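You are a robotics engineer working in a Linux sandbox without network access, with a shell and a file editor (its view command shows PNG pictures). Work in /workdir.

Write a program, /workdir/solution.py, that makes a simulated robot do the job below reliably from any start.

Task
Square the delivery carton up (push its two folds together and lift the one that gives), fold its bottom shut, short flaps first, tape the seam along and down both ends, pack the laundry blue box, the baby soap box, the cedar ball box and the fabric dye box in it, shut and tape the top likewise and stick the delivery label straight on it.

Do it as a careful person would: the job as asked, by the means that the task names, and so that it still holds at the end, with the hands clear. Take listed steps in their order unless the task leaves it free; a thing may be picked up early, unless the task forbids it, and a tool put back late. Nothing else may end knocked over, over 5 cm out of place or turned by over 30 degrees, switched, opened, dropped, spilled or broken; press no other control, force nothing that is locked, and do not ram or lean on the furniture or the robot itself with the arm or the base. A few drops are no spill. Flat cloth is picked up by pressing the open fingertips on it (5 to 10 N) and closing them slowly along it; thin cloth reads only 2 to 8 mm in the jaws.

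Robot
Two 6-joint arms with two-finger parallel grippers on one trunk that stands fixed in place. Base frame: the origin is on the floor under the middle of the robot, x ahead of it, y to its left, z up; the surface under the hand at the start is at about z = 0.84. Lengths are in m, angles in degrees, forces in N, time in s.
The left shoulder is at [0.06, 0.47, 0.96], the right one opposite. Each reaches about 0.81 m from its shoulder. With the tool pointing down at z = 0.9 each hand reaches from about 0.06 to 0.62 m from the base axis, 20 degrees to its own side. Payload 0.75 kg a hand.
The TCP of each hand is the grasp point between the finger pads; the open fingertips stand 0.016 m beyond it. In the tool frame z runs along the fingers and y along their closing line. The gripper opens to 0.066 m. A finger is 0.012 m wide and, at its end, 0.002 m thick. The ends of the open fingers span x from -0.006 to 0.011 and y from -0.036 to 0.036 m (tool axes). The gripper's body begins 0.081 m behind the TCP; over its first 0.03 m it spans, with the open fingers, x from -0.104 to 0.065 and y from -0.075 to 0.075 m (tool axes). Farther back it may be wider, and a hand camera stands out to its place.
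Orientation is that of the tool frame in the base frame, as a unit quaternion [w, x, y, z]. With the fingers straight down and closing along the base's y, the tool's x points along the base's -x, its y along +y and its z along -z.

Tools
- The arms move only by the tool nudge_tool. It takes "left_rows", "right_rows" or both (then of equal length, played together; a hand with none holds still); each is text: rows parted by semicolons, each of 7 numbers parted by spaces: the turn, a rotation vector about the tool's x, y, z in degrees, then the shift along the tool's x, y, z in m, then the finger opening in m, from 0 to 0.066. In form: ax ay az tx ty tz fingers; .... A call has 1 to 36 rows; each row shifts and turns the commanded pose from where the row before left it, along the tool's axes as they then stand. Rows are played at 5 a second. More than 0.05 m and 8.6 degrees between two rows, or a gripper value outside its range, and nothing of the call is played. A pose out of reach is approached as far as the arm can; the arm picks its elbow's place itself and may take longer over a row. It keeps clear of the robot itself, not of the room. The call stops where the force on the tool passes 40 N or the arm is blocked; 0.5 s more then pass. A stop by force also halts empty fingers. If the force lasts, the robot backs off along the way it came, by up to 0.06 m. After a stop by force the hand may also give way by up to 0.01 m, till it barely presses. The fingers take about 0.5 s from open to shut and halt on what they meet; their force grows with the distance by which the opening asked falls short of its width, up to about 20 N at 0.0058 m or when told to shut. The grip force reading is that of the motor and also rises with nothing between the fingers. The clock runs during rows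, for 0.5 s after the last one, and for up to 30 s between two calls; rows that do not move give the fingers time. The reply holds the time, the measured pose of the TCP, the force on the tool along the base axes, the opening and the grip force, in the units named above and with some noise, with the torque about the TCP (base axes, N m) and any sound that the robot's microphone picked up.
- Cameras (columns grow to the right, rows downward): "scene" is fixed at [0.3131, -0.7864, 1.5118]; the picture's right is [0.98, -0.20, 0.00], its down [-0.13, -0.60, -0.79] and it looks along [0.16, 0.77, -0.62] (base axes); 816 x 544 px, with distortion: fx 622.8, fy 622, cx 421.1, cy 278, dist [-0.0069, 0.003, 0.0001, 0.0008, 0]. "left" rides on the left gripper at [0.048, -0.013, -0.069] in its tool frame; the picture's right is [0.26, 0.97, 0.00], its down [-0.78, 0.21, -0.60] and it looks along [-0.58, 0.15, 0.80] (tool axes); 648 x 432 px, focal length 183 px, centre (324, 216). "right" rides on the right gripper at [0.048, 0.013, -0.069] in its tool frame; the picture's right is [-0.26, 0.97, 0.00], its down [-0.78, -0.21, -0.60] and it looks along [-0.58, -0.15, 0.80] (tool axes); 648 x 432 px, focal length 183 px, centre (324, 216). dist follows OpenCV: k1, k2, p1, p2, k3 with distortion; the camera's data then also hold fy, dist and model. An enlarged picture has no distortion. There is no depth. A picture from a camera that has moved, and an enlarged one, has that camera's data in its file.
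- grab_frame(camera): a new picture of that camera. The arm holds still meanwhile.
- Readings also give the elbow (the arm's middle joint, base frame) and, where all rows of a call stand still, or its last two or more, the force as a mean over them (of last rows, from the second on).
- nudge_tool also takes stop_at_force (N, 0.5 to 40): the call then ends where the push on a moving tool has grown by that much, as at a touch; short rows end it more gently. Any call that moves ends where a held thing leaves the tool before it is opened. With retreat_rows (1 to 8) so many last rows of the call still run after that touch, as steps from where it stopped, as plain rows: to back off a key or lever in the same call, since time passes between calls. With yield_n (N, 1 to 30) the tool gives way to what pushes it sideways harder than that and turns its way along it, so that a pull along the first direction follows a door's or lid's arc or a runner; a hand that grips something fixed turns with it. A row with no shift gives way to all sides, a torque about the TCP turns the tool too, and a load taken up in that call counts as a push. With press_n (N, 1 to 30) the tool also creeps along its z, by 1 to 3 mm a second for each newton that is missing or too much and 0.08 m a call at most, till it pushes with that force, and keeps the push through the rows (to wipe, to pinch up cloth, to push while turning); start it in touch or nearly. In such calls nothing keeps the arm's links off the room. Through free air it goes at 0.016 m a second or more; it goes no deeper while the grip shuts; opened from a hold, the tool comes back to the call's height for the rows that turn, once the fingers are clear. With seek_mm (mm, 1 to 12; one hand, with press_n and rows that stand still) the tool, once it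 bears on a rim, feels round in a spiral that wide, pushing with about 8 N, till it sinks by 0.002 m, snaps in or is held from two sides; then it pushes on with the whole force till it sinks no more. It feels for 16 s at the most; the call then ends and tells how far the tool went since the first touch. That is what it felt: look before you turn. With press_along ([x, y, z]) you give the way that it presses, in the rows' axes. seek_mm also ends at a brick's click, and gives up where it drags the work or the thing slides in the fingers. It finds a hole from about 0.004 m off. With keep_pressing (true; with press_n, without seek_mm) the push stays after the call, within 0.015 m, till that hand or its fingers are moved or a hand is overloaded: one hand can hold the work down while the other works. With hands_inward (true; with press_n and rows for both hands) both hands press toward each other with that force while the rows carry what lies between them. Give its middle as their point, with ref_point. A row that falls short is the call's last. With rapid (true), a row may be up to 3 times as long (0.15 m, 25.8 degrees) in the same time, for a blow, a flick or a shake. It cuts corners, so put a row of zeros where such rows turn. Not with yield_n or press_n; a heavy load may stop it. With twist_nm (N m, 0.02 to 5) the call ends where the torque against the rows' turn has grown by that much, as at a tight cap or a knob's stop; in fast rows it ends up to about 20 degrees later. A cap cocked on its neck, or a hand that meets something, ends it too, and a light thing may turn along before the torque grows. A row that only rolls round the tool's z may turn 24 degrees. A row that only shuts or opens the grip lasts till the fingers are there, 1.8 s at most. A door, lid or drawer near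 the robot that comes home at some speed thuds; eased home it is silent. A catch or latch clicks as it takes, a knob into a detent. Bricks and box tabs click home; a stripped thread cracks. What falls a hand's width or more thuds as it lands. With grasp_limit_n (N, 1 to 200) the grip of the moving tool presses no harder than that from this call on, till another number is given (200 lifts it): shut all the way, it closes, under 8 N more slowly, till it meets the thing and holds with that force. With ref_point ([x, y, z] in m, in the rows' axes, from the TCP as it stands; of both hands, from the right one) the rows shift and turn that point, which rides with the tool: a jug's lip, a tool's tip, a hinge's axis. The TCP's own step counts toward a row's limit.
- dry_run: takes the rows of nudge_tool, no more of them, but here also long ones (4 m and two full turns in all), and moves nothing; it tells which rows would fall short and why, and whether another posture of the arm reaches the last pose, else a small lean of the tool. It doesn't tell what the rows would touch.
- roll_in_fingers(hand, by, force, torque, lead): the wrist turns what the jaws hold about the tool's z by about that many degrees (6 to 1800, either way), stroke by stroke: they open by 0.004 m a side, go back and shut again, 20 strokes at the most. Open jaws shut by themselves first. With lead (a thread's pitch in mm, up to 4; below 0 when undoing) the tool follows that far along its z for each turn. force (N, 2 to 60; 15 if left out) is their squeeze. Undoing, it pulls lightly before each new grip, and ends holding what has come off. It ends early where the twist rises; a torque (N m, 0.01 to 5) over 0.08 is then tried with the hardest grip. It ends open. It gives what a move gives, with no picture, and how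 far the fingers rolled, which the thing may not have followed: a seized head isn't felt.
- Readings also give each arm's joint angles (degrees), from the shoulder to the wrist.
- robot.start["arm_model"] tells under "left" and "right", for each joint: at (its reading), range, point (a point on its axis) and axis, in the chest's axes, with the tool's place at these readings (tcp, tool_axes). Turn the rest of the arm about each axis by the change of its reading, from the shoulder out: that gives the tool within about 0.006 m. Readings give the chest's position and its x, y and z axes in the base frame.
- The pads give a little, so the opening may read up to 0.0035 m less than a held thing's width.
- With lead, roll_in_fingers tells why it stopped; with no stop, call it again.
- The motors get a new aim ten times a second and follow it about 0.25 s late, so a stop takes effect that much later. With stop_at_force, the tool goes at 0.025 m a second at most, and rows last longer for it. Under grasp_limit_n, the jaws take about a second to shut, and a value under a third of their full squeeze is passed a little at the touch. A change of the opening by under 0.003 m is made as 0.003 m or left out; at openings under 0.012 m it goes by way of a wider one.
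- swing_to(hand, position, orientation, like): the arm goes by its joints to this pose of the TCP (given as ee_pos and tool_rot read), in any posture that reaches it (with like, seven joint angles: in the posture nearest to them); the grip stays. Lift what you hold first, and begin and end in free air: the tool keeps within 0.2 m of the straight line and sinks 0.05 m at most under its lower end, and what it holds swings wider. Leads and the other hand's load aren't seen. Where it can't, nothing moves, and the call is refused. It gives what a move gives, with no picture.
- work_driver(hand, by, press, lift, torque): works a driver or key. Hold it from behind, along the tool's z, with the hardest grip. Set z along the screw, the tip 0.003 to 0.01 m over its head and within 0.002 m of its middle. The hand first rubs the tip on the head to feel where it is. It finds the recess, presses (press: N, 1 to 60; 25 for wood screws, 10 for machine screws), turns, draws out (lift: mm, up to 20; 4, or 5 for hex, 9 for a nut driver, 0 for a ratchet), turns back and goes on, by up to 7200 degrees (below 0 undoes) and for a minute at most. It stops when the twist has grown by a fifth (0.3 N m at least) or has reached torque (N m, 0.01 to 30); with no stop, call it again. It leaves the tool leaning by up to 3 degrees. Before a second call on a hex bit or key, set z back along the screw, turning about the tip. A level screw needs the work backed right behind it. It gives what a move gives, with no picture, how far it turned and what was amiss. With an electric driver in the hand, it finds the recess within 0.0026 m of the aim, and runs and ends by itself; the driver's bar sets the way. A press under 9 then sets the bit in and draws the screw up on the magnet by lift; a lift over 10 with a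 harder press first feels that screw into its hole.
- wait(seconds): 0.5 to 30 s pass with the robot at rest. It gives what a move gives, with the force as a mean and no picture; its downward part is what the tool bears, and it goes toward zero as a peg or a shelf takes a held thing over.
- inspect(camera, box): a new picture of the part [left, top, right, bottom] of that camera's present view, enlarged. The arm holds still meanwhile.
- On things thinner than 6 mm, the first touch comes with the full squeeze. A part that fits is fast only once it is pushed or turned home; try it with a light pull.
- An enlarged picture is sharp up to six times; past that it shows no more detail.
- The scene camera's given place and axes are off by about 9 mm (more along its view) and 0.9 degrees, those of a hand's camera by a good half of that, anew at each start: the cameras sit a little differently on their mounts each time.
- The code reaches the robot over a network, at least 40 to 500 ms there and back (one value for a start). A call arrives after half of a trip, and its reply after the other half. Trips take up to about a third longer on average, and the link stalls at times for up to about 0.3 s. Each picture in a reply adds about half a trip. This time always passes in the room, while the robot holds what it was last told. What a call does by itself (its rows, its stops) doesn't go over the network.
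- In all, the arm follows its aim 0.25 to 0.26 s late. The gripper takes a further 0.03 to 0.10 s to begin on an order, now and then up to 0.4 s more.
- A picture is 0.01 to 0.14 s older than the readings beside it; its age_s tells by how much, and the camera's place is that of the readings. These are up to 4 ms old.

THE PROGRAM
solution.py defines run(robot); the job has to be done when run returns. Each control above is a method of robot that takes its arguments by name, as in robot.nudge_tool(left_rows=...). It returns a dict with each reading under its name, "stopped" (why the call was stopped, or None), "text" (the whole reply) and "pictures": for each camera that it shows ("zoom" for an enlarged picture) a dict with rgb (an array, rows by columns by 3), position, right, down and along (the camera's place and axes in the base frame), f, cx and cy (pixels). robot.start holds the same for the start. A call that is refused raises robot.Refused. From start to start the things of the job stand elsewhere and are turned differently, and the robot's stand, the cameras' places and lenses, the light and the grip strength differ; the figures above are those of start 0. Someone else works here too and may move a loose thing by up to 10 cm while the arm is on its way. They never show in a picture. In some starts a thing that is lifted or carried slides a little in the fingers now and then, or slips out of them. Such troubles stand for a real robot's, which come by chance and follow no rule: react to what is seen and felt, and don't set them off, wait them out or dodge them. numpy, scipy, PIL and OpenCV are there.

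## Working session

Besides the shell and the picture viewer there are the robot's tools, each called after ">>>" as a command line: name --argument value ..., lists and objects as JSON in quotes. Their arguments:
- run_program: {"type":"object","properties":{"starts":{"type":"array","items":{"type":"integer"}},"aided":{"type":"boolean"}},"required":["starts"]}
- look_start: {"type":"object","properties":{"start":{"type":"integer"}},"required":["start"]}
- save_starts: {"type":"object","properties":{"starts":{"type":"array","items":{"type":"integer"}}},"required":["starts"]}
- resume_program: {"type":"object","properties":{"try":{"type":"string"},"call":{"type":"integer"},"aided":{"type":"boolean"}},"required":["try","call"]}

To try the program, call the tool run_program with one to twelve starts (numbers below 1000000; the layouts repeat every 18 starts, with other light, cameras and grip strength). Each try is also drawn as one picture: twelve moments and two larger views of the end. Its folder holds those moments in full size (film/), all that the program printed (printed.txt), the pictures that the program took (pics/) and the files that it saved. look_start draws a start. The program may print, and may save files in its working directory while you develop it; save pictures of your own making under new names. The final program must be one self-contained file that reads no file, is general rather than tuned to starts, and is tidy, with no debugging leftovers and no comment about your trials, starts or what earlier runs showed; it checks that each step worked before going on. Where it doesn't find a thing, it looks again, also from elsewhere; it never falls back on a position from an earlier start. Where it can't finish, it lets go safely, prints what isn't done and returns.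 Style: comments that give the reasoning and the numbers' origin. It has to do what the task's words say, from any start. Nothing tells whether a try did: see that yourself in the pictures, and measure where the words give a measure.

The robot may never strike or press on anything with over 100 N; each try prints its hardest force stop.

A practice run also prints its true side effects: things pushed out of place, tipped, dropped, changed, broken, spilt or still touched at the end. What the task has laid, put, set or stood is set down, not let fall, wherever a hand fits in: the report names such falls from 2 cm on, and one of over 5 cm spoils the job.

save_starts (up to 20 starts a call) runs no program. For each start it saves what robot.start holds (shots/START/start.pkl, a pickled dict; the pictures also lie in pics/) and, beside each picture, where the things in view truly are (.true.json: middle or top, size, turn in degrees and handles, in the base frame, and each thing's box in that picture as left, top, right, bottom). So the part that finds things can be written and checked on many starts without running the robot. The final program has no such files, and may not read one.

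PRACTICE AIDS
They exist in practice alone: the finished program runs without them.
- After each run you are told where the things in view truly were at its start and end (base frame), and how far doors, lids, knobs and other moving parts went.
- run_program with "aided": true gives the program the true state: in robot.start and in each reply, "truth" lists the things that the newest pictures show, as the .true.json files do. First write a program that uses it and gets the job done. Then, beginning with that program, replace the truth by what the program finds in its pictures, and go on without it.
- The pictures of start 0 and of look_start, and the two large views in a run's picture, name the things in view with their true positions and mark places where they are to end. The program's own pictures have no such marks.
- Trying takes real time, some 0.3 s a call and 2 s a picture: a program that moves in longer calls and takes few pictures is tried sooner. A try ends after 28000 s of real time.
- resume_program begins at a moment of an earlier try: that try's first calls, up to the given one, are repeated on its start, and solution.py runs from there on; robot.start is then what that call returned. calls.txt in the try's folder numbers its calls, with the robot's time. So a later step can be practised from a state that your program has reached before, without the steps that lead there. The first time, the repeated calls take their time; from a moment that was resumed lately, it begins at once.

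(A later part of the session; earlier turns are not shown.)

```bash
cd /workdir/runs/003_start0; ls . pics; head -3 printed.txt | cut -c1-300; grep -a -E "dict_keys|tape" printed.txt | cut -c1-900; cat calls.txt | cut -c1-200; grep -a right_ee printed.txt
```

```text
.:
calls.txt
film
film.png
pics
printed.txt
solution.py

pics:
000_left.json
000_left.png
000_right.json
000_right.png
000_scene.json
000_scene.png
001_zoom.json
001_zoom.png
002_zoom.json
002_zoom.png
003_zoom.json
003_zoom.png
005_right.json
005_right.png
006_zoom.json
006_zoom.png
/workdir/runs/003_start0 ['.link', 'solution.py', 'printed.txt', 'pics'] True
5.05 times; it has an f, cx and cy of its own
dict_keys(['stopped', 'text', '5.05 times; it has an f, cx and cy of its own', 'truth', 'pictures']) dict_keys(['position', 'right', 'down', 'along', 'f', 'cx', 'cy', 'age_s', 'rgb'])
dict_keys(['stopped', 'text', '5.05 times; it has an f, cx and cy of its own', 'truth', 'pictures']) dict_keys(['position', 'right', 'down', 'along', 'f', 'cx', 'cy', 'age_s', 'rgb'])
{'name': 'red tape gun', 'centre': [0.463, -0.471, 0.88], 'size': [0.307, 0.125, 0.058], 'yaw': 4.0, 'tilt': 0, 'foot_top_z': [0.851, 0.909], 'handles': [[0.37, -0.494, 0.88]]}
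{'name': 'tape gun board', 'centre': [0.463, -0.473, 0.845], 'size': [0.16, 0.34, 0.011], 'yaw': -86.0, 'tilt': 0, 'foot_top_z': [0.84, 0.851]}
chest axes: [[1.0, 0.0, 0.0], [0.0, 1.0, 0.0], [0.0, 0.0, 1.0]] dict_keys([])
1 0.1 s inspect
2 0.2 s inspect
3 0.4 s inspect
4 2.5 s swing_to
5 2.6 s grab_frame
6 2.7 s inspect
7 3.6 s nudge_tool
8 4.4 s nudge_tool
9 5.2 s nudge_tool
right_ee_pos: [0.3641, -0.499, 1.0916]
right_ee_pos: [0.3637, -0.4917, 1.0922]
right_ee_pos: [0.3637, -0.4912, 1.0922]
right_ee_pos: [0.3636, -0.4912, 1.0922]
```

View /workdir/runs/003_start0/pics/001_zoom.png

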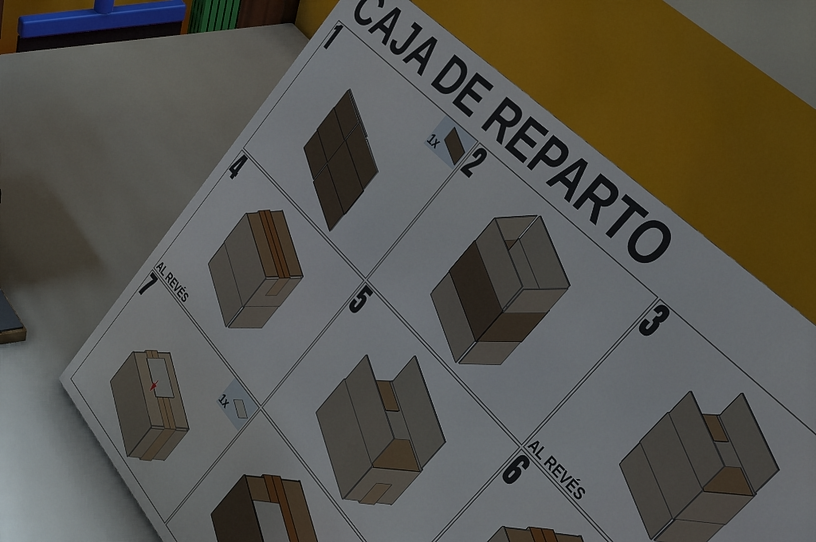

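View /workdir/runs/003_start0/pics/002_zoom.png

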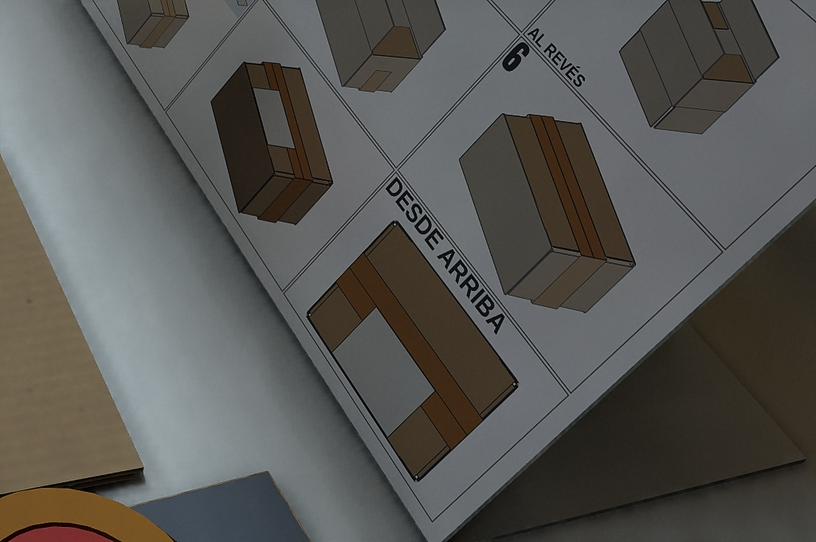

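View /workdir/runs/003_start0/pics/003_zoom.png

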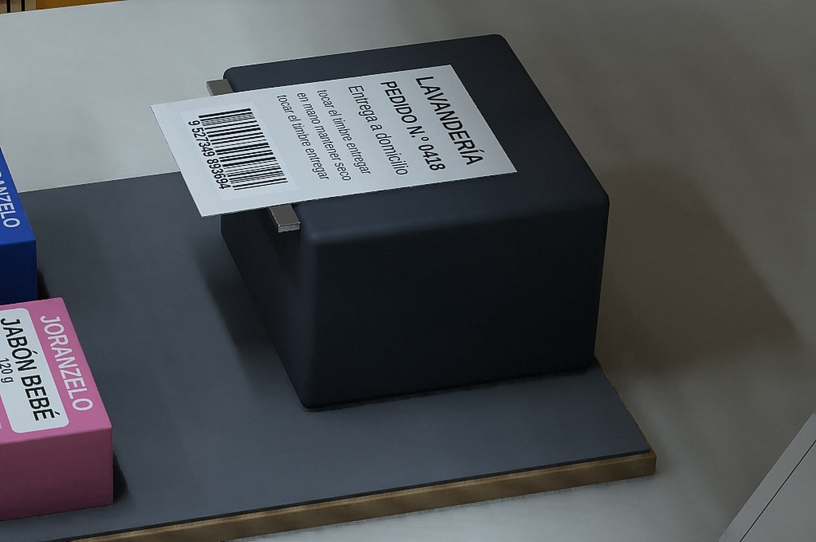

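View /workdir/runs/003_start0/pics/006_zoom.png

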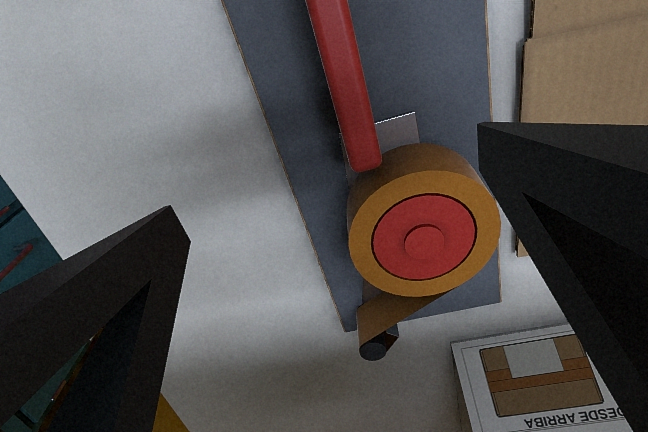

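```bash
mkdir -p /workdir/dev; cd /workdir/dev; pip list 2>/dev/null | head -30; which gcc g++ ffmpeg; cat > kin.py <<'E'
import numpy as np, pickle
from scipy.spatial.transform import Rotation as Rot
for s in (0,4):
  m=pickle.load(open(f'/workdir/shots/{s}/start.pkl','rb'))['arm_model']
  for h in ('left','right'):
    a=m[h]; P=np.array(a['point']); A=np.array(a['axis']); q=np.radians(a['at'])
    # bring to zero pose
    tcp=np.array(a['tcp']); R=np.array(a['tool_axes']).T
    P=P.copy();A=A.copy()
    for j in range(7):
        if j==2: continue
        r=Rot.from_rotvec(-q[j]*A[j]/np.linalg.norm(A[j])).as_matrix(); c=P[j].copy()
        P[j+1:]=(P[j+1:]-c)@r.T+c; A[j+1:]=A[j+1:]@r.T; tcp=r@(tcp-c)+c; R=r@R
    np.set_printoptions(precision=4,suppress=True,linewidth=150)
    if s==0: print(h); print(np.hstack([P,A])); 
    print(tcp,R.ravel())
E
python3 kin.py
```

```text
left
[[ 0.06    0.47   -0.0481  0.      0.     -1.    ]
 [ 0.06    0.47   -0.     -0.0001  1.      0.    ]
 [ 0.06    0.47   -0.      0.      0.      0.    ]
 [ 0.1196  0.47    0.3    -0.0001  1.     -0.    ]
 [ 0.1195  0.47    0.5     0.      0.     -1.    ]
 [ 0.1196  0.47    0.6    -0.0001  1.      0.0001]
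 [ 0.1195  0.47    0.7047 -0.      0.     -1.    ]]
[0.1195 0.47   0.7997] [ 1.      0.0007 -0.0008 -0.0008  1.     -0.      0.0008  0.0001  1.    ]
right
[[ 0.06   -0.47   -0.048   0.      0.      1.    ]
 [ 0.06   -0.47    0.      0.0001  1.      0.    ]
 [ 0.06   -0.47    0.      0.      0.      0.    ]
 [ 0.1195 -0.47    0.3     0.0001  1.     -0.    ]
 [ 0.1195 -0.47    0.5    -0.     -0.      1.    ]
 [ 0.1195 -0.47    0.6     0.      1.0001  0.0001]
 [ 0.1195 -0.47    0.7048  0.0001 -0.0001  1.    ]]
[ 0.1194 -0.4701  0.7998] [ 1.     -0.0008 -0.0007  0.0008  1.     -0.0001  0.0007  0.      1.    ]
[0.1196 0.47   0.7999] [ 1.      0.0009 -0.0007 -0.0008  1.      0.      0.0007 -0.      1.    ]
[ 0.1195 -0.47    0.7997] [ 1.     -0.0009 -0.0008  0.0009  1.      0.      0.0008  0.      1.    ]which: no gcc in (/usr/local/sbin:/usr/local/bin:/usr/sbin:/usr/bin:/sbin:/bin)
which: no g++ in (/usr/local/sbin:/usr/local/bin:/usr/sbin:/usr/bin:/sbin:/bin)
which: no ffmpeg in (/usr/local/sbin:/usr/local/bin:/usr/sbin:/usr/bin:/sbin:/bin)
```

```bash
cd /workdir/dev; cat > lib.py <<'E'
import numpy as np, cv2, math, pickle, os
from scipy.spatial.transform import Rotation as Rot
np.set_printoptions(precision=4,suppress=True,linewidth=170)
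A=lambda *v: np.array(v,float)
X,Y,Z=np.eye(3)
def unit(v): v=np.asarray(v,float); return v/np.linalg.norm(v)
def rot(axis,deg): return Rot.from_rotvec(unit(axis)*math.radians(deg)).as_matrix()
def q2R(q): return Rot.from_quat([q[1],q[2],q[3],q[0]]).as_matrix()
def R2q(R):
    q=Rot.from_matrix(R).as_quat(); return [float(q[3]),float(q[0]),float(q[1]),float(q[2])]
def rv(R): return Rot.from_matrix(R).as_rotvec()
def ex(v): return Rot.from_rotvec(v).as_matrix()
def ang(R): return math.degrees(np.linalg.norm(rv(R)))
def frame(z,y):
    z=unit(z); y=np.asarray(y,float); y=unit(y-z*(y@z)); return np.column_stack([np.cross(y,z),y,z])
def framex(z,x):
    z=unit(z); x=np.asarray(x,float); x=unit(x-z*(x@z)); return np.column_stack([x,np.cross(z,x),z])
def aim(az,el,roll=0):
    """tool z at azimuth az, pitched el below level; camera on top at roll 0"""
    return rot(Z,az)@rot(Y,90+el)@rot(Z,roll)
DOWN=aim(0,90)
SH={'left':A(.06,.47,.96),'right':A(.06,-.47,.96)}
LO=A(-175,-104,2,-175,-105,-175); HI=A(175,70,178,175,126,175)
L1=math.hypot(.0595,.3); OFF=math.atan2(.0595,.3)
def fk(h,q):
    """q: 6 angles, right-arm sign convention. returns tcp,R,elbow,wrist"""
    R=rot(Z,q[0])@rot(Y,q[1]); e=SH[h]+R@A(.0595,0,.3); R=R@rot(Y,q[2]); w=e+R@A(0,0,.3)
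    R=R@rot(Z,q[3])@rot(Y,q[4])@rot(Z,q[5]); return w+R[:,2]*.2,R,e,w
def ik(h,p,R):
    w=p-R[:,2]*.2-SH[h]; r=math.hypot(w[0],w[1]); d=math.hypot(r,w[2])
    c=(d*d-L1*L1-.09)/(2*L1*.3)
    if abs(c)>1: return []
    b=math.acos(c); q1=math.degrees(math.atan2(w[1],w[0]))
    q2=math.degrees(math.atan2(r,w[2])-math.atan2(.3*math.sin(b),L1+.3*math.cos(b))-OFF); q3=math.degrees(b+OFF)
    M=(rot(Z,q1)@rot(Y,q2+q3)).T@R; out=[]
    for s in (1,-1):
        q5=math.degrees(math.atan2(s*math.hypot(M[0,2],M[1,2]),M[2,2]))
        q4=math.degrees(math.atan2(s*M[1,2],s*M[0,2])); q6=math.degrees(math.atan2(s*M[2,1],-s*M[2,0]))
        q=A(q1,q2,q3,q4,q5,q6)
        if np.all(q>=LO) and np.all(q<=HI): out.append(q)
    return out
def reach(h,p,R): return np.linalg.norm(p-R[:,2]*.2-SH[h])
def to7(h,q):
    s=-1 if h=='left' else 1
    return [float(v) for v in (s*q[0],q[1],0,q[2],s*q[3],q[4],s*q[5])]
def from7(h,q):
    s=-1 if h=='left' else 1
    return A(s*q[0],q[1],q[3],s*q[4],q[5],s*q[6])
HANDS=('left','right')
class Bot:
    def __init__(s,robot):
        s.r=robot; s.cmd={}; s.g={}; s.last=None; s.pos={}; s.R={}; s.F={}; s.q={}; s.op={}
        s.take(robot.start)
        for h in HANDS:
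            s.cmd[h]=(s.pos[h].copy(),s.R[h].copy()); s.g[h]=round(s.op.get(h,.066),3)
    def take(s,r):
        s.last=r
        if 'left_ee_pos' in r:
            s.t=r['t']
            for h in HANDS:
                s.pos[h]=np.array(r[h+'_ee_pos']); s.R[h]=q2R(r[h+'_tool_rot']); s.F[h]=np.array(r.get(h+'_mean force',r[h+'_contact_force']))
                s.q[h]=from7(h,r[h+'_joint angles']); s.op[h]=r[h+'_opening']
        if r.get('truth'): s.truth={t['name'].replace('delivery ',''):t for t in r['truth']}
        return r
    def swing(s,h,p,R,like=None):
        p=np.asarray(p,float); sols=ik(h,p,R); kw={}
        if sols:
            ref=s.q[h] if like is None else like
            kw['like']=to7(h,min(sols,key=lambda q:np.abs(q-ref).sum()+abs(q[3])))
        r=s.take(s.r.swing_to(hand=h,position=[float(v) for v in p],orientation=R2q(R),**kw)); s.cmd[h]=(p,R)
        if r['stopped']: print('swing stopped',r['stopped'])
        return r
    def play(s,paths,**kw):
        """paths: hand -> list of (p,R,g), one per row"""
        n=max(len(v) for v in paths.values())
        for i in range(0,n,36):
            args={}
            for h,path in paths.items():
                rows=[]; p,R=s.cmd[h]
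                for k in range(i,min(n,i+36)):
                    p1,R1,g=path[min(k,len(path)-1)]
                    rows.append('%.4f %.4f %.4f %.6f %.6f %.6f %.4f'%(*np.degrees(rv(R.T@R1)),*(R.T@(p1-p)),g)); p,R=p1,R1
                args[h+'_rows']='; '.join(rows); s.cmd[h]=(p,R); s.g[h]=g
            r=s.take(s.r.nudge_tool(**args,**kw))
            if r['stopped']:
                print('STOPPED:',r['stopped'])
                for h in paths: s.cmd[h]=(s.pos[h].copy(),s.R[h].copy())
                return r
        return r
    def go(s,left=None,right=None,v=.12,w=35,hold=0,**kw):
        """left/right: (p,R,g) or list of such; None parts keep their value. Legs of both hands run together."""
        ways={h:(t if isinstance(t,list) else [t]) for h,t in (('left',left),('right',right)) if t is not None}
        cur={h:(*s.cmd[h],s.g[h]) for h in ways}; paths={h:[] for h in ways}
        for k in range(max(len(t) for t in ways.values())):
            nxt={}; n=1
            for h,t in ways.items():
                t=tuple(t[min(k,len(t)-1)])+(None,None)
                nxt[h]=tuple(c if x is None else (np.asarray(x,float) if i<2 else x) for i,(c,x) in enumerate(zip(cur[h],t)))
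                n=max(n,math.ceil(np.linalg.norm(nxt[h][0]-cur[h][0])/(v/5)-1e-6),math.ceil(ang(cur[h][1].T@nxt[h][1])/(w/5)-1e-6))
            for h in ways:
                (p0,R0,g0),(p1,R1,g1)=cur[h],nxt[h]; d=rv(R0.T@R1)
                paths[h]+=[(p0+(p1-p0)*j/n,R0@ex(d*j/n),g1) for j in range(1,n+1)]
            cur=nxt
        for h in ways: paths[h]+=[paths[h][-1]]*hold
        return s.play(paths,**kw)
    def settle(s,h,p,R=None,n=1):
        for _ in range(n):
            c,C=s.cmd[h]
            s.go(**{h:(c+(p-s.pos[h]), C if R is None else R@s.R[h].T@C)})
    def grip(s,h,g,n=3,**kw): return s.go(**{h:(None,None,g)},hold=n-1,**kw)
    def pic(s,cam='scene'):
        r=s.take(s.r.grab_frame(camera=cam)); return r['pictures'][cam]
    def zoom(s,cam,box):
        r=s.take(s.r.inspect(camera=cam,box=[int(b) for b in box])); return r['pictures']['zoom']
    def show(s,tag='',hands=HANDS):
        for h in hands:
            print(f'{tag} n={s.r._n} t={s.t} {h[0]} p={s.pos[h]} d={(s.pos[h]-s.cmd[h][0])*1000:} dR={np.degrees(rv(s.R[h]@s.cmd[h][1].T)).round(1)} F={s.F[h].round(1)} op={s.op[h]}'.replace('  ',' '))
    def carton(s):
        T=s.truth; o=[]
        for k,t in T.items():
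            if k.startswith('carton') and 'now' in t: o.append(''.join(w[0] for w in k.split()[1:])+'=%.0f'%t['now'])
        c=T.get('carton'); i=T.get('carton inside')
        print('  carton',c and (c['centre'],c['yaw'],c['tilt']),'in',i and (i['top'],i['yaw']),' '.join(sorted(o)))
    def save(s,name): pickle.dump((s.cmd,s.g),open(f'/workdir/dev/state/{name}.pkl','wb')); print('saved',name,'call',s.r._n)
    def load(s,name): s.cmd,s.g=pickle.load(open(f'/workdir/dev/state/{name}.pkl','rb'))
def project(pic,P):
    P=np.atleast_2d(P)-pic['position']; z=P@pic['along']
    return np.column_stack([pic['cx']+pic['f']*(P@pic['right'])/z,pic['cy']+pic.get('fy',pic['f'])*(P@pic['down'])/z])
def ray(pic,uv):
    uv=np.atleast_2d(uv).astype(float)
    return np.asarray(pic['along'])+np.outer((uv[:,0]-pic['cx'])/pic['f'],pic['right'])+np.outer((uv[:,1]-pic['cy'])/pic.get('fy',pic['f']),pic['down'])
def onz(pic,uv,z):
    d=ray(pic,uv); o=np.asarray(pic['position']); return o+d*((z-o[2])/d[:,2])[:,None]
def loadpic(path):
    import json
    d=json.load(open(path.replace('.png','.json'))); d={k:(np.array(v) if isinstance(v,list) else v) for k,v in d.items()}
    d['rgb']=cv2.imread(path)[:,:,::-1].copy(); return d
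E
mkdir -p state
cat > /workdir/dev/mont.py <<'E'
import sys,glob,cv2,numpy as np
# usage: mont.py run pattern[,pattern] cols width [gamma]
run=sorted(glob.glob(f'/workdir/runs/{sys.argv[1]}*'))[-1] if sys.argv[1]!='last' else sorted(glob.glob('/workdir/runs/*'),key=lambda p:int(p.split('/')[-1].split('_')[0]))[-1]
fs=[]
for p in sys.argv[2].split(','): fs+=sorted(glob.glob(f'{run}/pics/{p}.png') or glob.glob(f'{run}/{p}'))
if sys.argv[2] in('*',): fs=[f for f in fs if '/000_' not in f]
cols=int(sys.argv[3]); w=int(sys.argv[4]); g=float(sys.argv[5]) if len(sys.argv)>5 else .75
ims=[]
for f in fs:
    im=cv2.imread(f); h=w*2//3; k=min(w/im.shape[1],h/im.shape[0]); im=cv2.resize(im,None,fx=k,fy=k,interpolation=cv2.INTER_AREA)
    im=(255*(im/255.)**g).astype(np.uint8); o=np.zeros((h,w,3),np.uint8); o[:im.shape[0],:im.shape[1]]=im[:h,:w]
    cv2.putText(o,f.split('/')[-1][:-4],(3,14),0,.45,(0,255,0),1); ims.append(o)
while len(ims)%cols: ims.append(np.zeros_like(ims[0]))
cv2.imwrite('/tmp/m.png',np.vstack([np.hstack(ims[i:i+cols]) for i in range(0,len(ims),cols)])); print(run,len(fs))
E
cat > /workdir/solution.py <<'E'
import sys; sys.path.insert(0,'/workdir/dev')
from lib import *
def run(robot):
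    b=Bot(robot)
    cam=A(.048,.013,-.069); al=A(-.58,-.15,.8)
    def look(eye,tgt,box=(190,110,430,270)):
        d=unit(np.array(tgt)-eye); az=math.degrees(math.atan2(d[1],d[0])); el=-math.degrees(math.asin(d[2]))
        R=aim(az,el-36)
        return R
    # camera sits on the tool's +x side: which is up?
    print(aim(0,0), aim(0,90))
    for p,R in [((.42,-.47,1.02),DOWN),((.53,-.47,1.0),DOWN),((.50,-.56,.97),aim(90,80)),((.52,-.40,.97),aim(-90,80)),((.42,-.56,.97),aim(70,80))]:
        b.swing('right',p,R); b.show('',['right']); b.pic('right')
    print(b.truth['red tape gun'])
    b.go(right=(b.cmd['right'][0]+A(0,0,.1),DOWN)); b.show('',['right']); print(b.last.keys())
E
```

```text
(no output)
```

>>> run_program --starts '[0]' --aided true

```text
start 0: the program ran to its end; ended at 16 s after 11 calls; force stops 0; side effects: none; picture: runs/004_start0/film.png
truly, at the start (base frame, m): laundry blue box middle [0.439, 0.193, 0.869], turned -89.0 degrees; delivery carton inside top [0.4, -0.115, 0.918], turned -90.0 degrees; baby soap box middle [0.442, 0.083, 0.868], turned -89.0 degrees; cedar ball box middle [0.354, 0.191, 0.87], turned -89.0 degrees; fabric dye box middle [0.357, 0.081, 0.867], turned -89.0 degrees; delivery label middle [0.566, 0.141, 0.926], turned -89.0 degrees; delivery carton left bottom flap middle [0.36, -0.08, 0.848], turned to 0.0 degrees (shut 90.0, open 0.0); goods board middle [0.486, 0.139, 0.845], turned -89.0 degrees; delivery carton front bottom flap middle [0.356, -0.115, 0.842], turned to 0.0 degrees (shut 90.0, open 0.0); delivery carton left wall middle [0.445, -0.08, 0.848], turned to 2.0 degrees (shut 90.0, open 0.0); delivery carton back bottom flap middle [0.356, -0.265, 0.851], turned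 to 0.0 degrees (shut 90.0, open 0.0); label feeder middle [0.592, 0.142, 0.888], turned -89.0 degrees; delivery carton right bottom flap middle [0.36, -0.3, 0.844], turned to -0.0 degrees (shut 90.0, open 0.0); delivery carton back wall middle [0.445, -0.265, 0.851], turned to 178.0 degrees (shut 90.0, open 0.0); delivery carton left top flap middle [0.53, -0.08, 0.848], turned to 0.0 degrees (shut 90.0, open 0.0); delivery carton front top flap middle [0.534, -0.115, 0.842], turned to 0.0 degrees (shut 90.0, open 0.0)
truly, at the end (base frame, m): laundry blue box middle [0.439, 0.193, 0.869], turned -89.0 degrees; delivery carton inside top [0.4, -0.115, 0.918], turned -90.0 degrees; baby soap box middle [0.442, 0.083, 0.868], turned -89.0 degrees; cedar ball box middle [0.354, 0.191, 0.87], turned -89.0 degrees; fabric dye box middle [0.357, 0.081, 0.867], turned -89.0 degrees; delivery label middle [0.566, 0.141, 0.926], turned -89.0 degrees; red tape gun middle [0.463, -0.471, 0.88], turned 4.0 degrees; tape gun board middle [0.463, -0.473, 0.845], turned -86.0 degrees; goods board middle [0.486, 0.139, 0.845], turned -89.0 degrees; delivery carton left bottom flap middle [0.36, -0.08, 0.848], turned to 0.0 degrees (shut 90.0, open 0.0); label feeder middle [0.592, 0.142, 0.888], turned -89.0 degrees; delivery carton right wall middle [0.445, -0.3, 0.844], turned to 2.0 degrees (shut 90.0, open 0.0); delivery carton right bottom flap middle [0.36, -0.3, 0.844], turned to -0.0 degrees (shut 90.0, open 0.0); delivery carton left wall middle [0.445, -0.08, 0.848], turned to 2.0 degrees (shut 90.0, open 0.0); delivery carton front bottom flap middle [0.356, -0.115, 0.842], turned to 0.0 degrees (shut 90.0, open 0.0); delivery carton back wall middle [0.445, -0.265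, 0.851], turned to 178.0 degrees (shut 90.0, open 0.0)
truly, parts that move: delivery carton left bottom flap turns from 90 (shut) to 0 (open) degrees: 0 at the start, 0 to 0 on the way, 0 at the end; delivery carton front bottom flap turns from 90 (shut) to 0 (open) degrees: 0 at the start, 0 to 0 on the way, 0 at the end; delivery carton left wall turns from 90 (shut) to 0 (open) degrees: 2 at the start, 2 to 2 on the way, 2 at the end; delivery carton back bottom flap turns from 90 (shut) to 0 (open) degrees: 0 at the start, 0 to 0 on the way, 0 at the end; delivery carton right bottom flap turns from 90 (shut) to 0 (open) degrees: -0 at the start, -0 to -0 on the way, -0 at the end; delivery carton back wall turns from 90 (shut) to 0 (open) degrees: 178 at the start, 178 to 178 on the way, 178 at the end; delivery carton left top flap turns from 90 (shut) to 0 (open) degrees: 0 at the start, 0 to 0 on the way, 0 at the end; delivery carton front top flap turns from 90 (shut) to 0 (open) degrees: 0 at the start, 0 to 0 on the way, 0 at the end
[[ 0.  0.  1.]
 [ 0.  1.  0.]
 [-1.  0.  0.]] [[-1.  0.  0.]
 [ 0.  1.  0.]
 [-0.  0. -1.]]
 n=2 t=2.0 r p=[ 0.4217 -0.4684 1.0081] d=[ 1.7  1.6 -11.9] dR=[ 0.  1.9 -0.2] F=[15.  1.  4.3] op=0.066
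 n=4 t=3.4 r p=[ 0.5265 -0.4688 0.9938] d=[-3.5 1.2 -6.2] dR=[ 0.  0.7 -0.1] F=[-16.8  0.5 -5.1] op=0.066
 n=6 t=5.7 r p=[ 0.4998 -0.5597 0.9526] d=[ -0.2  0.3 -17.4] dR=[ 0.3 2.2 -0.1] F=[15.8 -3.7 1.9] op=0.066
 n=8 t=9.3 r p=[ 0.5171 -0.4008 0.9638] d=[-2.9 -0.8 -6.2] dR=[ 0.  1. -0.1] F=[-17.  -4.  -4.3] op=0.066
 n=10 t=12.8 r p=[ 0.4202 -0.5602 0.9573] d=[ 0.2 -0.2 -12.7] dR=[0.6 2.2 0. ] F=[13.2 -4.7 1.5] op=0.066
{'name': 'red tape gun', 'centre': [0.463, -0.471, 0.88], 'size': [0.307, 0.125, 0.058], 'yaw': 4.0, 'tilt': 0, 'foot_top_z': [0.851, 0.909], 'handles': [[0.37, -0.494, 0.88]]}
 n=12 t=15.8 r p=[ 0.4199 -0.5614 1.0582] d=[ -0.1 -1.4 -11.8] dR=[0.7 1.5 0.1] F=[-6.8 0.7 -7.5] op=0.066
dict_keys(['stopped', 'text', 't', 'left_ee_pos', 'left_tool_rot', 'left_contact_force', 'left_torque', 'left_opening', 'left_grip_force', 'left_joint angles', 'left_elbow', 'right_ee_pos', 'right_tool_rot', 'right_contact_force', 'right_torque', 'right_opening', 'right_grip_force', 'right_joint angles', 'right_elbow', "right joints allow a turn about the tool's z of", 'chest position', 'chest axes', 'truth', 'pictures'])
```

```bash
cd /workdir; python3 dev/mont.py last '*' 2 648 0.6
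```

```text
/workdir/runs/004_start0 5
```

View /tmp/m.png

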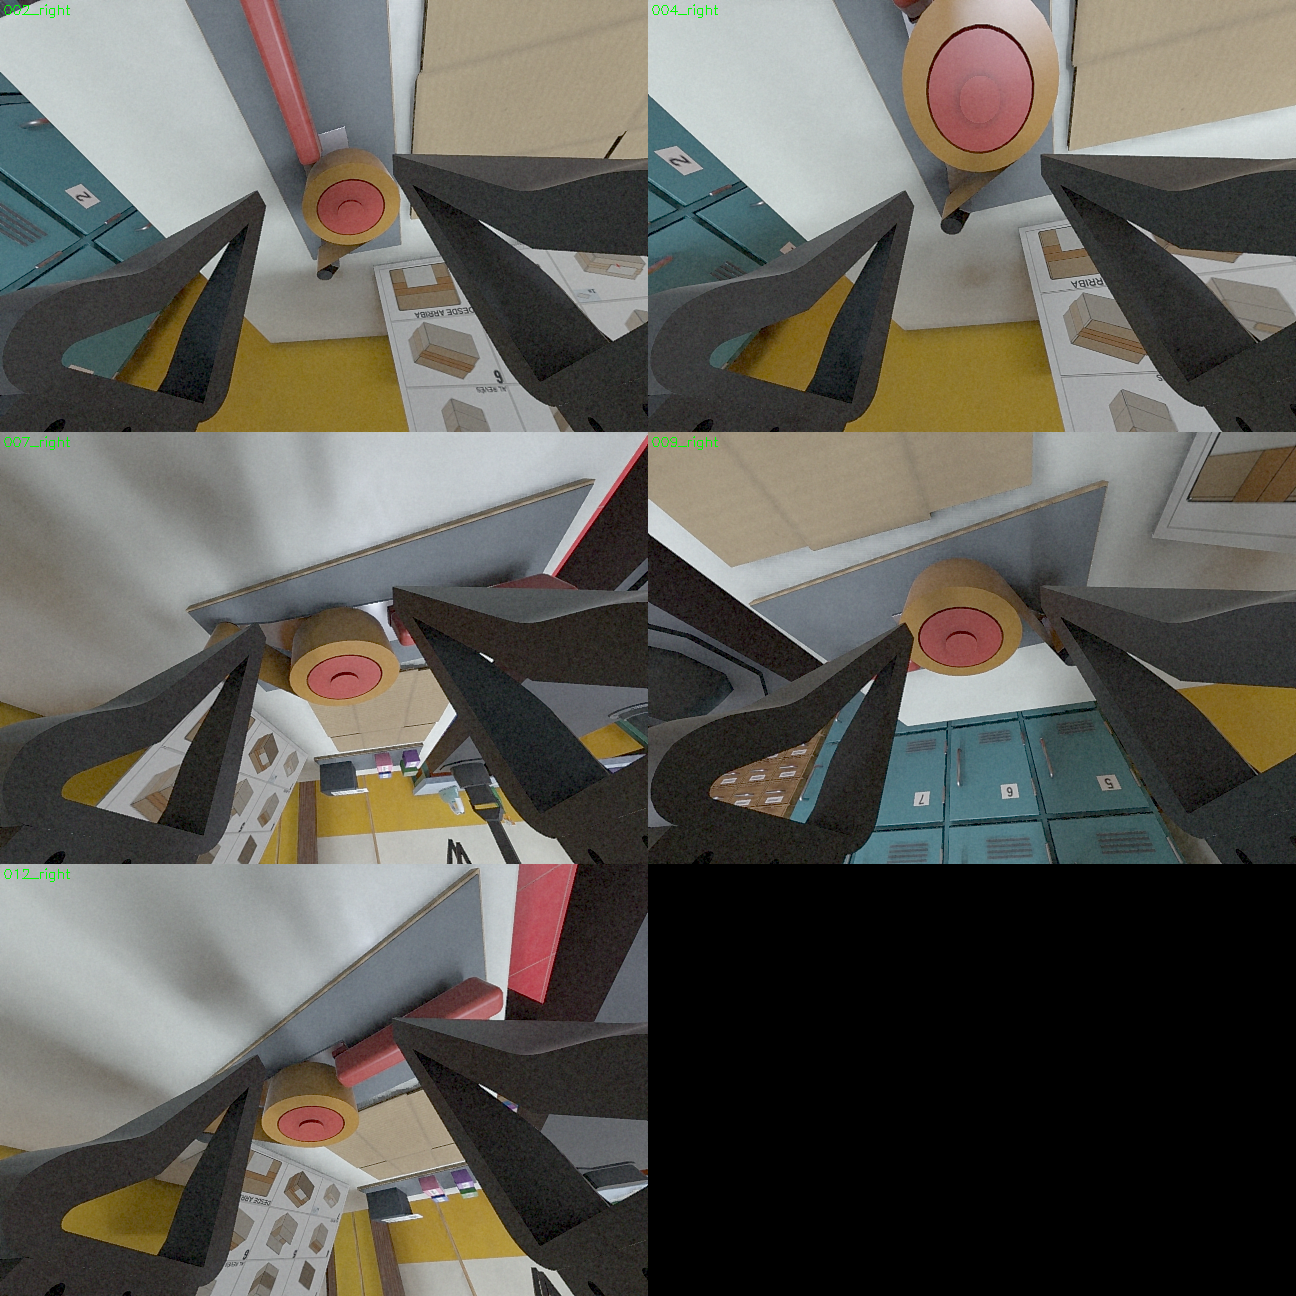

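```bash
cd /workdir; cat > /workdir/solution.py <<'E'
import sys; sys.path.insert(0,'/workdir/dev')
from lib import *
def run(robot):
    b=Bot(robot)
    g=A(.463+.05,-.471+.05,.88); tip=g+A(.125,-.01,0)
    def zoomat(cam,pic,P,half):
        u,v=project(pic,P)[0]; H,W=pic['rgb'].shape[:2]
        u=np.clip(u,half*1.5,W-half*1.5); v=np.clip(v,half,H-half)
        b.zoom(cam,[u-half*1.5,v-half,u+half*1.5,v+half])
    zoomat('scene',robot.start['pictures']['scene'],g+A(.07,0,0),55)
    for p,R in [(tip+A(0,0,.10),aim(0,100)),(tip+A(-.02,-.075,.06),aim(80,80)),(tip+A(-.03,.07,.07),aim(-60,80)),(g+A(-.02,0,.12),aim(0,115))]:
        print(ik('right',p,R))
        b.swing('right',p,R); pic=b.pic('right'); zoomat('right',pic,tip if R[2,2]<-.95 else g,55 if R[2,2]<-.95 else 140)
    print(b.truth['red tape gun'])
E
```

```text
(no output)
```

>>> run_program --starts '[2]'

```text
start 2: the program crashed; ended at 1 s after 2 calls; force stops 0; side effects: none; picture: runs/005_start2/film.png
truly, at the start (base frame, m): laundry blue box middle [0.489, 0.25, 0.869], turned -90.0 degrees; delivery carton inside top [0.45, -0.065, 0.918], turned -90.0 degrees; baby soap box middle [0.489, 0.14, 0.868], turned -90.0 degrees; cedar ball box middle [0.404, 0.25, 0.87], turned -90.0 degrees; fabric dye box middle [0.404, 0.14, 0.867], turned -90.0 degrees; delivery label middle [0.614, 0.195, 0.926], turned -90.0 degrees; delivery carton front bottom flap middle [0.406, -0.065, 0.842], turned to 0.0 degrees (shut 90.0, open 0.0); delivery carton left bottom flap middle [0.41, -0.03, 0.848], turned to 0.0 degrees (shut 90.0, open 0.0); delivery carton back bottom flap middle [0.406, -0.215, 0.851], turned to 0.0 degrees (shut 90.0, open 0.0); delivery carton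 right bottom flap middle [0.41, -0.25, 0.844], turned to -0.0 degrees (shut 90.0, open 0.0); delivery carton left wall middle [0.495, -0.03, 0.848], turned to 2.0 degrees (shut 90.0, open 0.0); goods board middle [0.534, 0.195, 0.845], turned -90.0 degrees; delivery carton back wall middle [0.495, -0.215, 0.851], turned to 178.0 degrees (shut 90.0, open 0.0); delivery carton right wall middle [0.495, -0.25, 0.844], turned to 2.0 degrees (shut 90.0, open 0.0); delivery carton left top flap middle [0.58, -0.03, 0.848], turned to 0.0 degrees (shut 90.0, open 0.0); label feeder middle [0.64, 0.194, 0.888], turned -90.0 degrees
truly, at the end (base frame, m): laundry blue box middle [0.489, 0.25, 0.869], turned -90.0 degrees; delivery carton inside top [0.45, -0.065, 0.918], turned -90.0 degrees; baby soap box middle [0.489, 0.14, 0.868], turned -90.0 degrees; cedar ball box middle [0.404, 0.25, 0.87], turned -90.0 degrees; fabric dye box middle [0.404, 0.14, 0.867], turned -90.0 degrees; delivery label middle [0.614, 0.195, 0.926], turned -90.0 degrees; delivery carton front bottom flap middle [0.406, -0.065, 0.842], turned to 0.0 degrees (shut 90.0, open 0.0); delivery carton left bottom flap middle [0.41, -0.03, 0.848], turned to 0.0 degrees (shut 90.0, open 0.0); delivery carton back bottom flap middle [0.406, -0.215, 0.851], turned to 0.0 degrees (shut 90.0, open 0.0); delivery carton right bottom flap middle [0.41, -0.25, 0.844], turned to -0.0 degrees (shut 90.0, open 0.0); delivery carton left wall middle [0.495, -0.03, 0.848], turned to 2.0 degrees (shut 90.0, open 0.0); goods board middle [0.534, 0.195, 0.845], turned -90.0 degrees; delivery carton back wall middle [0.495, -0.215, 0.851], turned to 178.0 degrees (shut 90.0, open 0.0); delivery carton right wall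 middle [0.495, -0.25, 0.844], turned to 2.0 degrees (shut 90.0, open 0.0); delivery carton left top flap middle [0.58, -0.03, 0.848], turned to 0.0 degrees (shut 90.0, open 0.0); label feeder middle [0.64, 0.194, 0.888], turned -90.0 degrees
truly, parts that move: delivery carton front bottom flap turns from 90 (shut) to 0 (open) degrees: 0 at the start, 0 to 0 on the way, 0 at the end; delivery carton left bottom flap turns from 90 (shut) to 0 (open) degrees: 0 at the start, 0 to 0 on the way, 0 at the end; delivery carton back bottom flap turns from 90 (shut) to 0 (open) degrees: 0 at the start, 0 to 0 on the way, 0 at the end; delivery carton right bottom flap turns from 90 (shut) to 0 (open) degrees: -0 at the start, -0 to -0 on the way, -0 at the end; delivery carton left wall turns from 90 (shut) to 0 (open) degrees: 2 at the start, 2 to 2 on the way, 2 at the end; delivery carton back wall turns from 90 (shut) to 0 (open) degrees: 178 at the start, 178 to 178 on the way, 178 at the end; delivery carton right wall turns from 90 (shut) to 0 (open) degrees: 2 at the start, 2 to 2 on the way, 2 at the end; delivery carton left top flap turns from 90 (shut) to 0 (open) degrees: 0 at the start, 0 to 0 on the way, 0 at the end
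[]
Traceback (most recent call last):
  File "solution.py", line 13, in run
    b.swing('right',p,R); pic=b.pic('right'); zoomat('right',pic,tip if R[2,2]<-.95 else g,55 if R[2,2]<-.95 else 140)
    ~~~~~~~^^^^^^^^^^^^^
  File "/workdir/dev/lib.py", line 70, in swing
    r=s.take(s.r.swing_to(hand=h,position=[float(v) for v in p],orientation=R2q(R),**kw)); s.cmd[h]=(p,R)
             ~~~~~~~~~~~~^^^^^^^^^^^^^^^^^^^^^^^^^^^^^^^^^^^^^^^^^^^^^^^^^^^^^^^^^^^^^^^
Refused: it found no way there; nothing moved
```

```bash
cd /workdir; python3 dev/mont.py last '*zoom' 2 720 0.6
```

```text
/workdir/runs/005_start2 1
```

View /tmp/m.png

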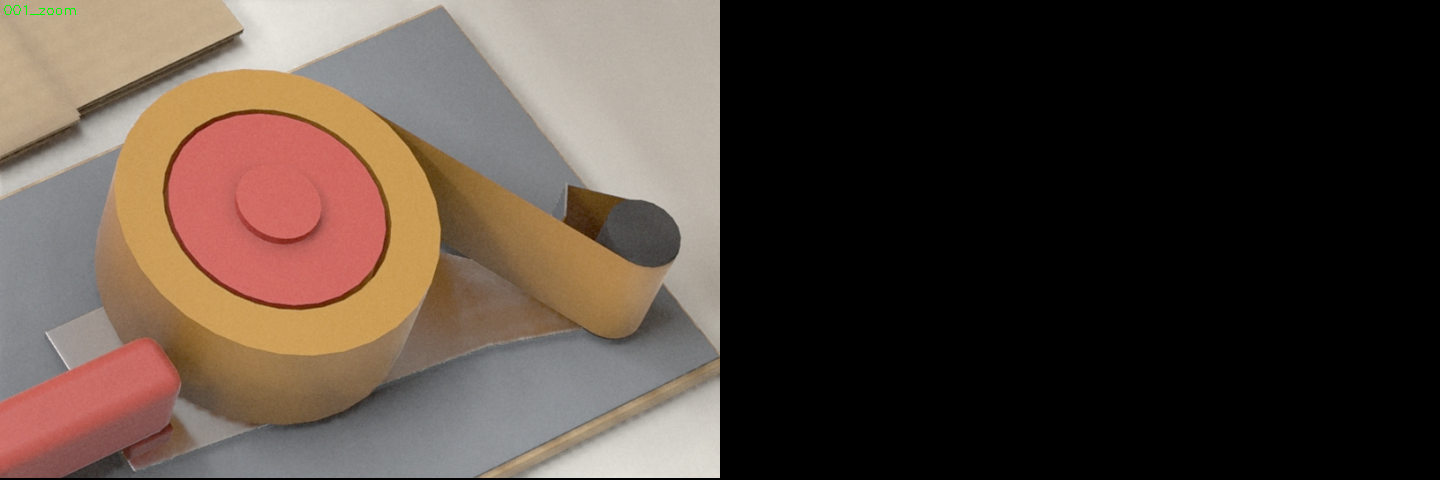

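```bash
cd /workdir; cat > /workdir/solution.py <<'E'
import sys; sys.path.insert(0,'/workdir/dev')
from lib import *
def run(robot):
    b=Bot(robot)
    g=A(.463,-.471,.88); tip=g+A(.125,-.01,0)
    def zoomat(cam,pic,P,half):
        u,v=project(pic,P)[0]; H,W=pic['rgb'].shape[:2]
        u=np.clip(u,half*1.5,W-half*1.5); v=np.clip(v,half,H-half)
        b.zoom(cam,[u-half*1.5,v-half,u+half*1.5,v+half])
    for p,R,at,half in [(tip+A(.03,0,.08),aim(0,90),tip,70),(tip+A(-.01,.075,.06),aim(-80,90),tip,70),(tip+A(.0,-.075,.06),aim(80,90),tip,70),(g+A(-.03,0,.12),aim(0,120),g,130)]:
        if not ik('right',p,R): print('no'); continue
        b.swing('right',p,R); pic=b.pic('right'); zoomat('right',pic,at,half)
    print(b.truth['red tape gun'])
E
```

```text
(no output)
```

>>> resume_program --try "004_start0" --call 3 --aided true

```text
start 0: the program ran to its end; ended at 13 s after 12 calls; force stops 0; side effects: none; picture: runs/006_start0/film.png
truly, at the start (base frame, m): laundry blue box middle [0.439, 0.193, 0.869], turned -89.0 degrees; delivery carton inside top [0.4, -0.115, 0.918], turned -90.0 degrees; baby soap box middle [0.442, 0.083, 0.868], turned -89.0 degrees; cedar ball box middle [0.354, 0.191, 0.87], turned -89.0 degrees; fabric dye box middle [0.357, 0.081, 0.867], turned -89.0 degrees; delivery label middle [0.566, 0.141, 0.926], turned -89.0 degrees; delivery carton left bottom flap middle [0.36, -0.08, 0.848], turned to 0.0 degrees (shut 90.0, open 0.0); goods board middle [0.486, 0.139, 0.845], turned -89.0 degrees; delivery carton front bottom flap middle [0.356, -0.115, 0.842], turned to 0.0 degrees (shut 90.0, open 0.0); delivery carton left wall middle [0.445, -0.08, 0.848], turned to 2.0 degrees (shut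 90.0, open 0.0); delivery carton back bottom flap middle [0.356, -0.265, 0.851], turned to 0.0 degrees (shut 90.0, open 0.0); label feeder middle [0.592, 0.142, 0.888], turned -89.0 degrees; delivery carton right bottom flap middle [0.36, -0.3, 0.844], turned to -0.0 degrees (shut 90.0, open 0.0); delivery carton back wall middle [0.445, -0.265, 0.851], turned to 178.0 degrees (shut 90.0, open 0.0); delivery carton left top flap middle [0.53, -0.08, 0.848], turned to 0.0 degrees (shut 90.0, open 0.0); delivery carton front top flap middle [0.534, -0.115, 0.842], turned to 0.0 degrees (shut 90.0, open 0.0)
truly, at the end (base frame, m): laundry blue box middle [0.439, 0.193, 0.869], turned -89.0 degrees; delivery carton inside top [0.4, -0.115, 0.918], turned -90.0 degrees; baby soap box middle [0.442, 0.083, 0.868], turned -89.0 degrees; cedar ball box middle [0.354, 0.191, 0.87], turned -89.0 degrees; fabric dye box middle [0.357, 0.081, 0.867], turned -89.0 degrees; delivery label middle [0.566, 0.141, 0.926], turned -89.0 degrees; red tape gun middle [0.465, -0.484, 0.88], turned -10.0 degrees; tape gun board middle [0.463, -0.473, 0.845], turned -86.0 degrees; delivery carton right wall middle [0.445, -0.3, 0.844], turned to 2.0 degrees (shut 90.0, open 0.0); delivery carton right bottom flap middle [0.36, -0.3, 0.844], turned to -0.0 degrees (shut 90.0, open 0.0); delivery carton right top flap middle [0.53, -0.3, 0.844], turned to -0.0 degrees (shut 90.0, open 0.0); delivery carton back wall middle [0.445, -0.265, 0.851], turned to 178.0 degrees (shut 90.0, open 0.0); delivery carton back bottom flap middle [0.356, -0.265, 0.851], turned to 0.0 degrees (shut 90.0, open 0.0); delivery carton back top flap middle [0.534, -0.265, 0.851], turned to 0.0 degrees (shut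 90.0, open 0.0); goods board middle [0.486, 0.139, 0.845], turned -89.0 degrees; delivery carton left bottom flap middle [0.36, -0.08, 0.848], turned to 0.0 degrees (shut 90.0, open 0.0)
truly, parts that move: delivery carton left bottom flap turns from 90 (shut) to 0 (open) degrees: 0 at the start, 0 to 0 on the way, 0 at the end; delivery carton front bottom flap turns from 90 (shut) to 0 (open) degrees: 0 at the start, 0 to 0 on the way, 0 at the end; delivery carton left wall turns from 90 (shut) to 0 (open) degrees: 2 at the start, 2 to 2 on the way, 2 at the end; delivery carton back bottom flap turns from 90 (shut) to 0 (open) degrees: 0 at the start, 0 to 0 on the way, 0 at the end; delivery carton right bottom flap turns from 90 (shut) to 0 (open) degrees: -0 at the start, -0 to -0 on the way, -0 at the end; delivery carton back wall turns from 90 (shut) to 0 (open) degrees: 178 at the start, 178 to 178 on the way, 178 at the end; delivery carton left top flap turns from 90 (shut) to 0 (open) degrees: 0 at the start, 0 to 0 on the way, 0 at the end; delivery carton front top flap turns from 90 (shut) to 0 (open) degrees: 0 at the start, 0 to 0 on the way, 0 at the end
{'name': 'red tape gun', 'centre': [0.465, -0.484, 0.88], 'size': [0.307, 0.125, 0.058], 'yaw': -10.0, 'tilt': 0, 'foot_top_z': [0.851, 0.909], 'handles': [[0.37, -0.486, 0.88]]}
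```

```bash
cd /workdir; python3 dev/mont.py last '*zoom' 2 648 0.6
```

```text
/workdir/runs/006_start0 4
```

View /tmp/m.png

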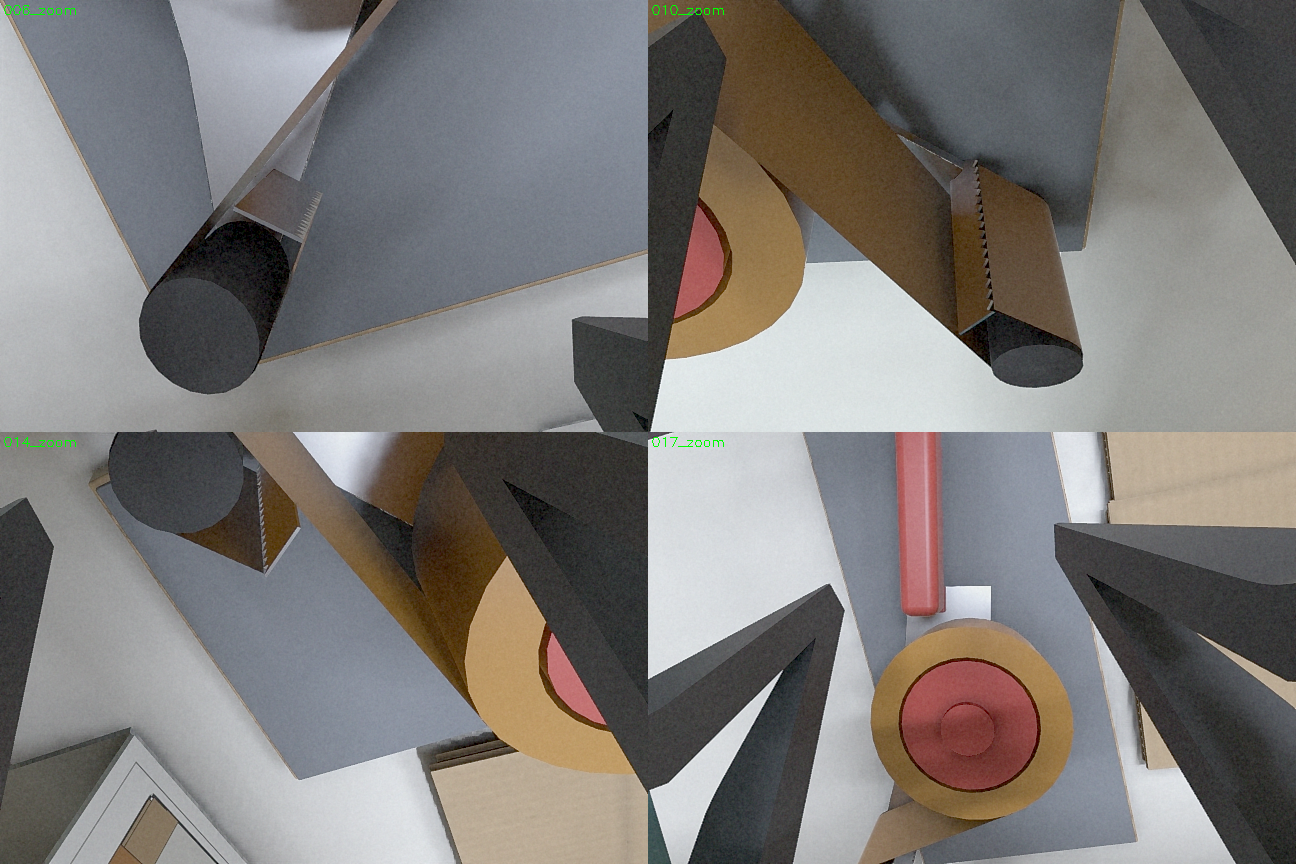

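```bash
cd /workdir; cat > dev/rect.py <<'E'
import sys; sys.path.insert(0,'/workdir/dev')
from lib import *
def rectify(pic,c,yaw,z,W,H,res):
    u=(np.arange(int(W/res))*res-W/2); v=(H/2-np.arange(int(H/res))*res)
    U,V=np.meshgrid(u,v); R=rot(Z,yaw)
    P=np.stack([U,V,0*U],-1).reshape(-1,3)@R.T+A(c[0],c[1],z)
    uv=project(pic,P).reshape(len(v),len(u),2).astype(np.float32)
    im=cv2.remap(pic['rgb'][:,:,::-1].copy(),uv[...,0],uv[...,1],cv2.INTER_CUBIC)
    im=(255*(im/255.)**.6).astype(np.uint8)
    for k in np.arange(-.4,.4,.02):
        x=int(round((k+W/2)/res)); y=int(round((H/2-k)/res))
        o=im.copy(); cv2.line(o,(x,0),(x,im.shape[0]),(0,255,0),1); cv2.line(o,(0,y),(im.shape[1],y),(0,255,0),1); im=cv2.addWeighted(im,.75,o,.25,0)
        cv2.putText(im,'%d'%round(k*1000),(x-10,12),0,.35,(0,0,255)); cv2.putText(im,'%d'%round(k*1000),(0,y+3),0,.35,(0,0,255))
    return im
if __name__=='__main__':
    a=rectify(loadpic('runs/005_start2/pics/001_zoom.png'),(.52,-.42),-3,.905,.34,.16,.0003)
    b=rectify(loadpic('runs/004_start0/pics/002_right.png'),(.463,-.471),4,.895,.34,.16,.0003)
    cv2.imwrite('/tmp/m.png',np.vstack([a,b]))
E
python3 dev/rect.py
```

```text
(no output)
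```

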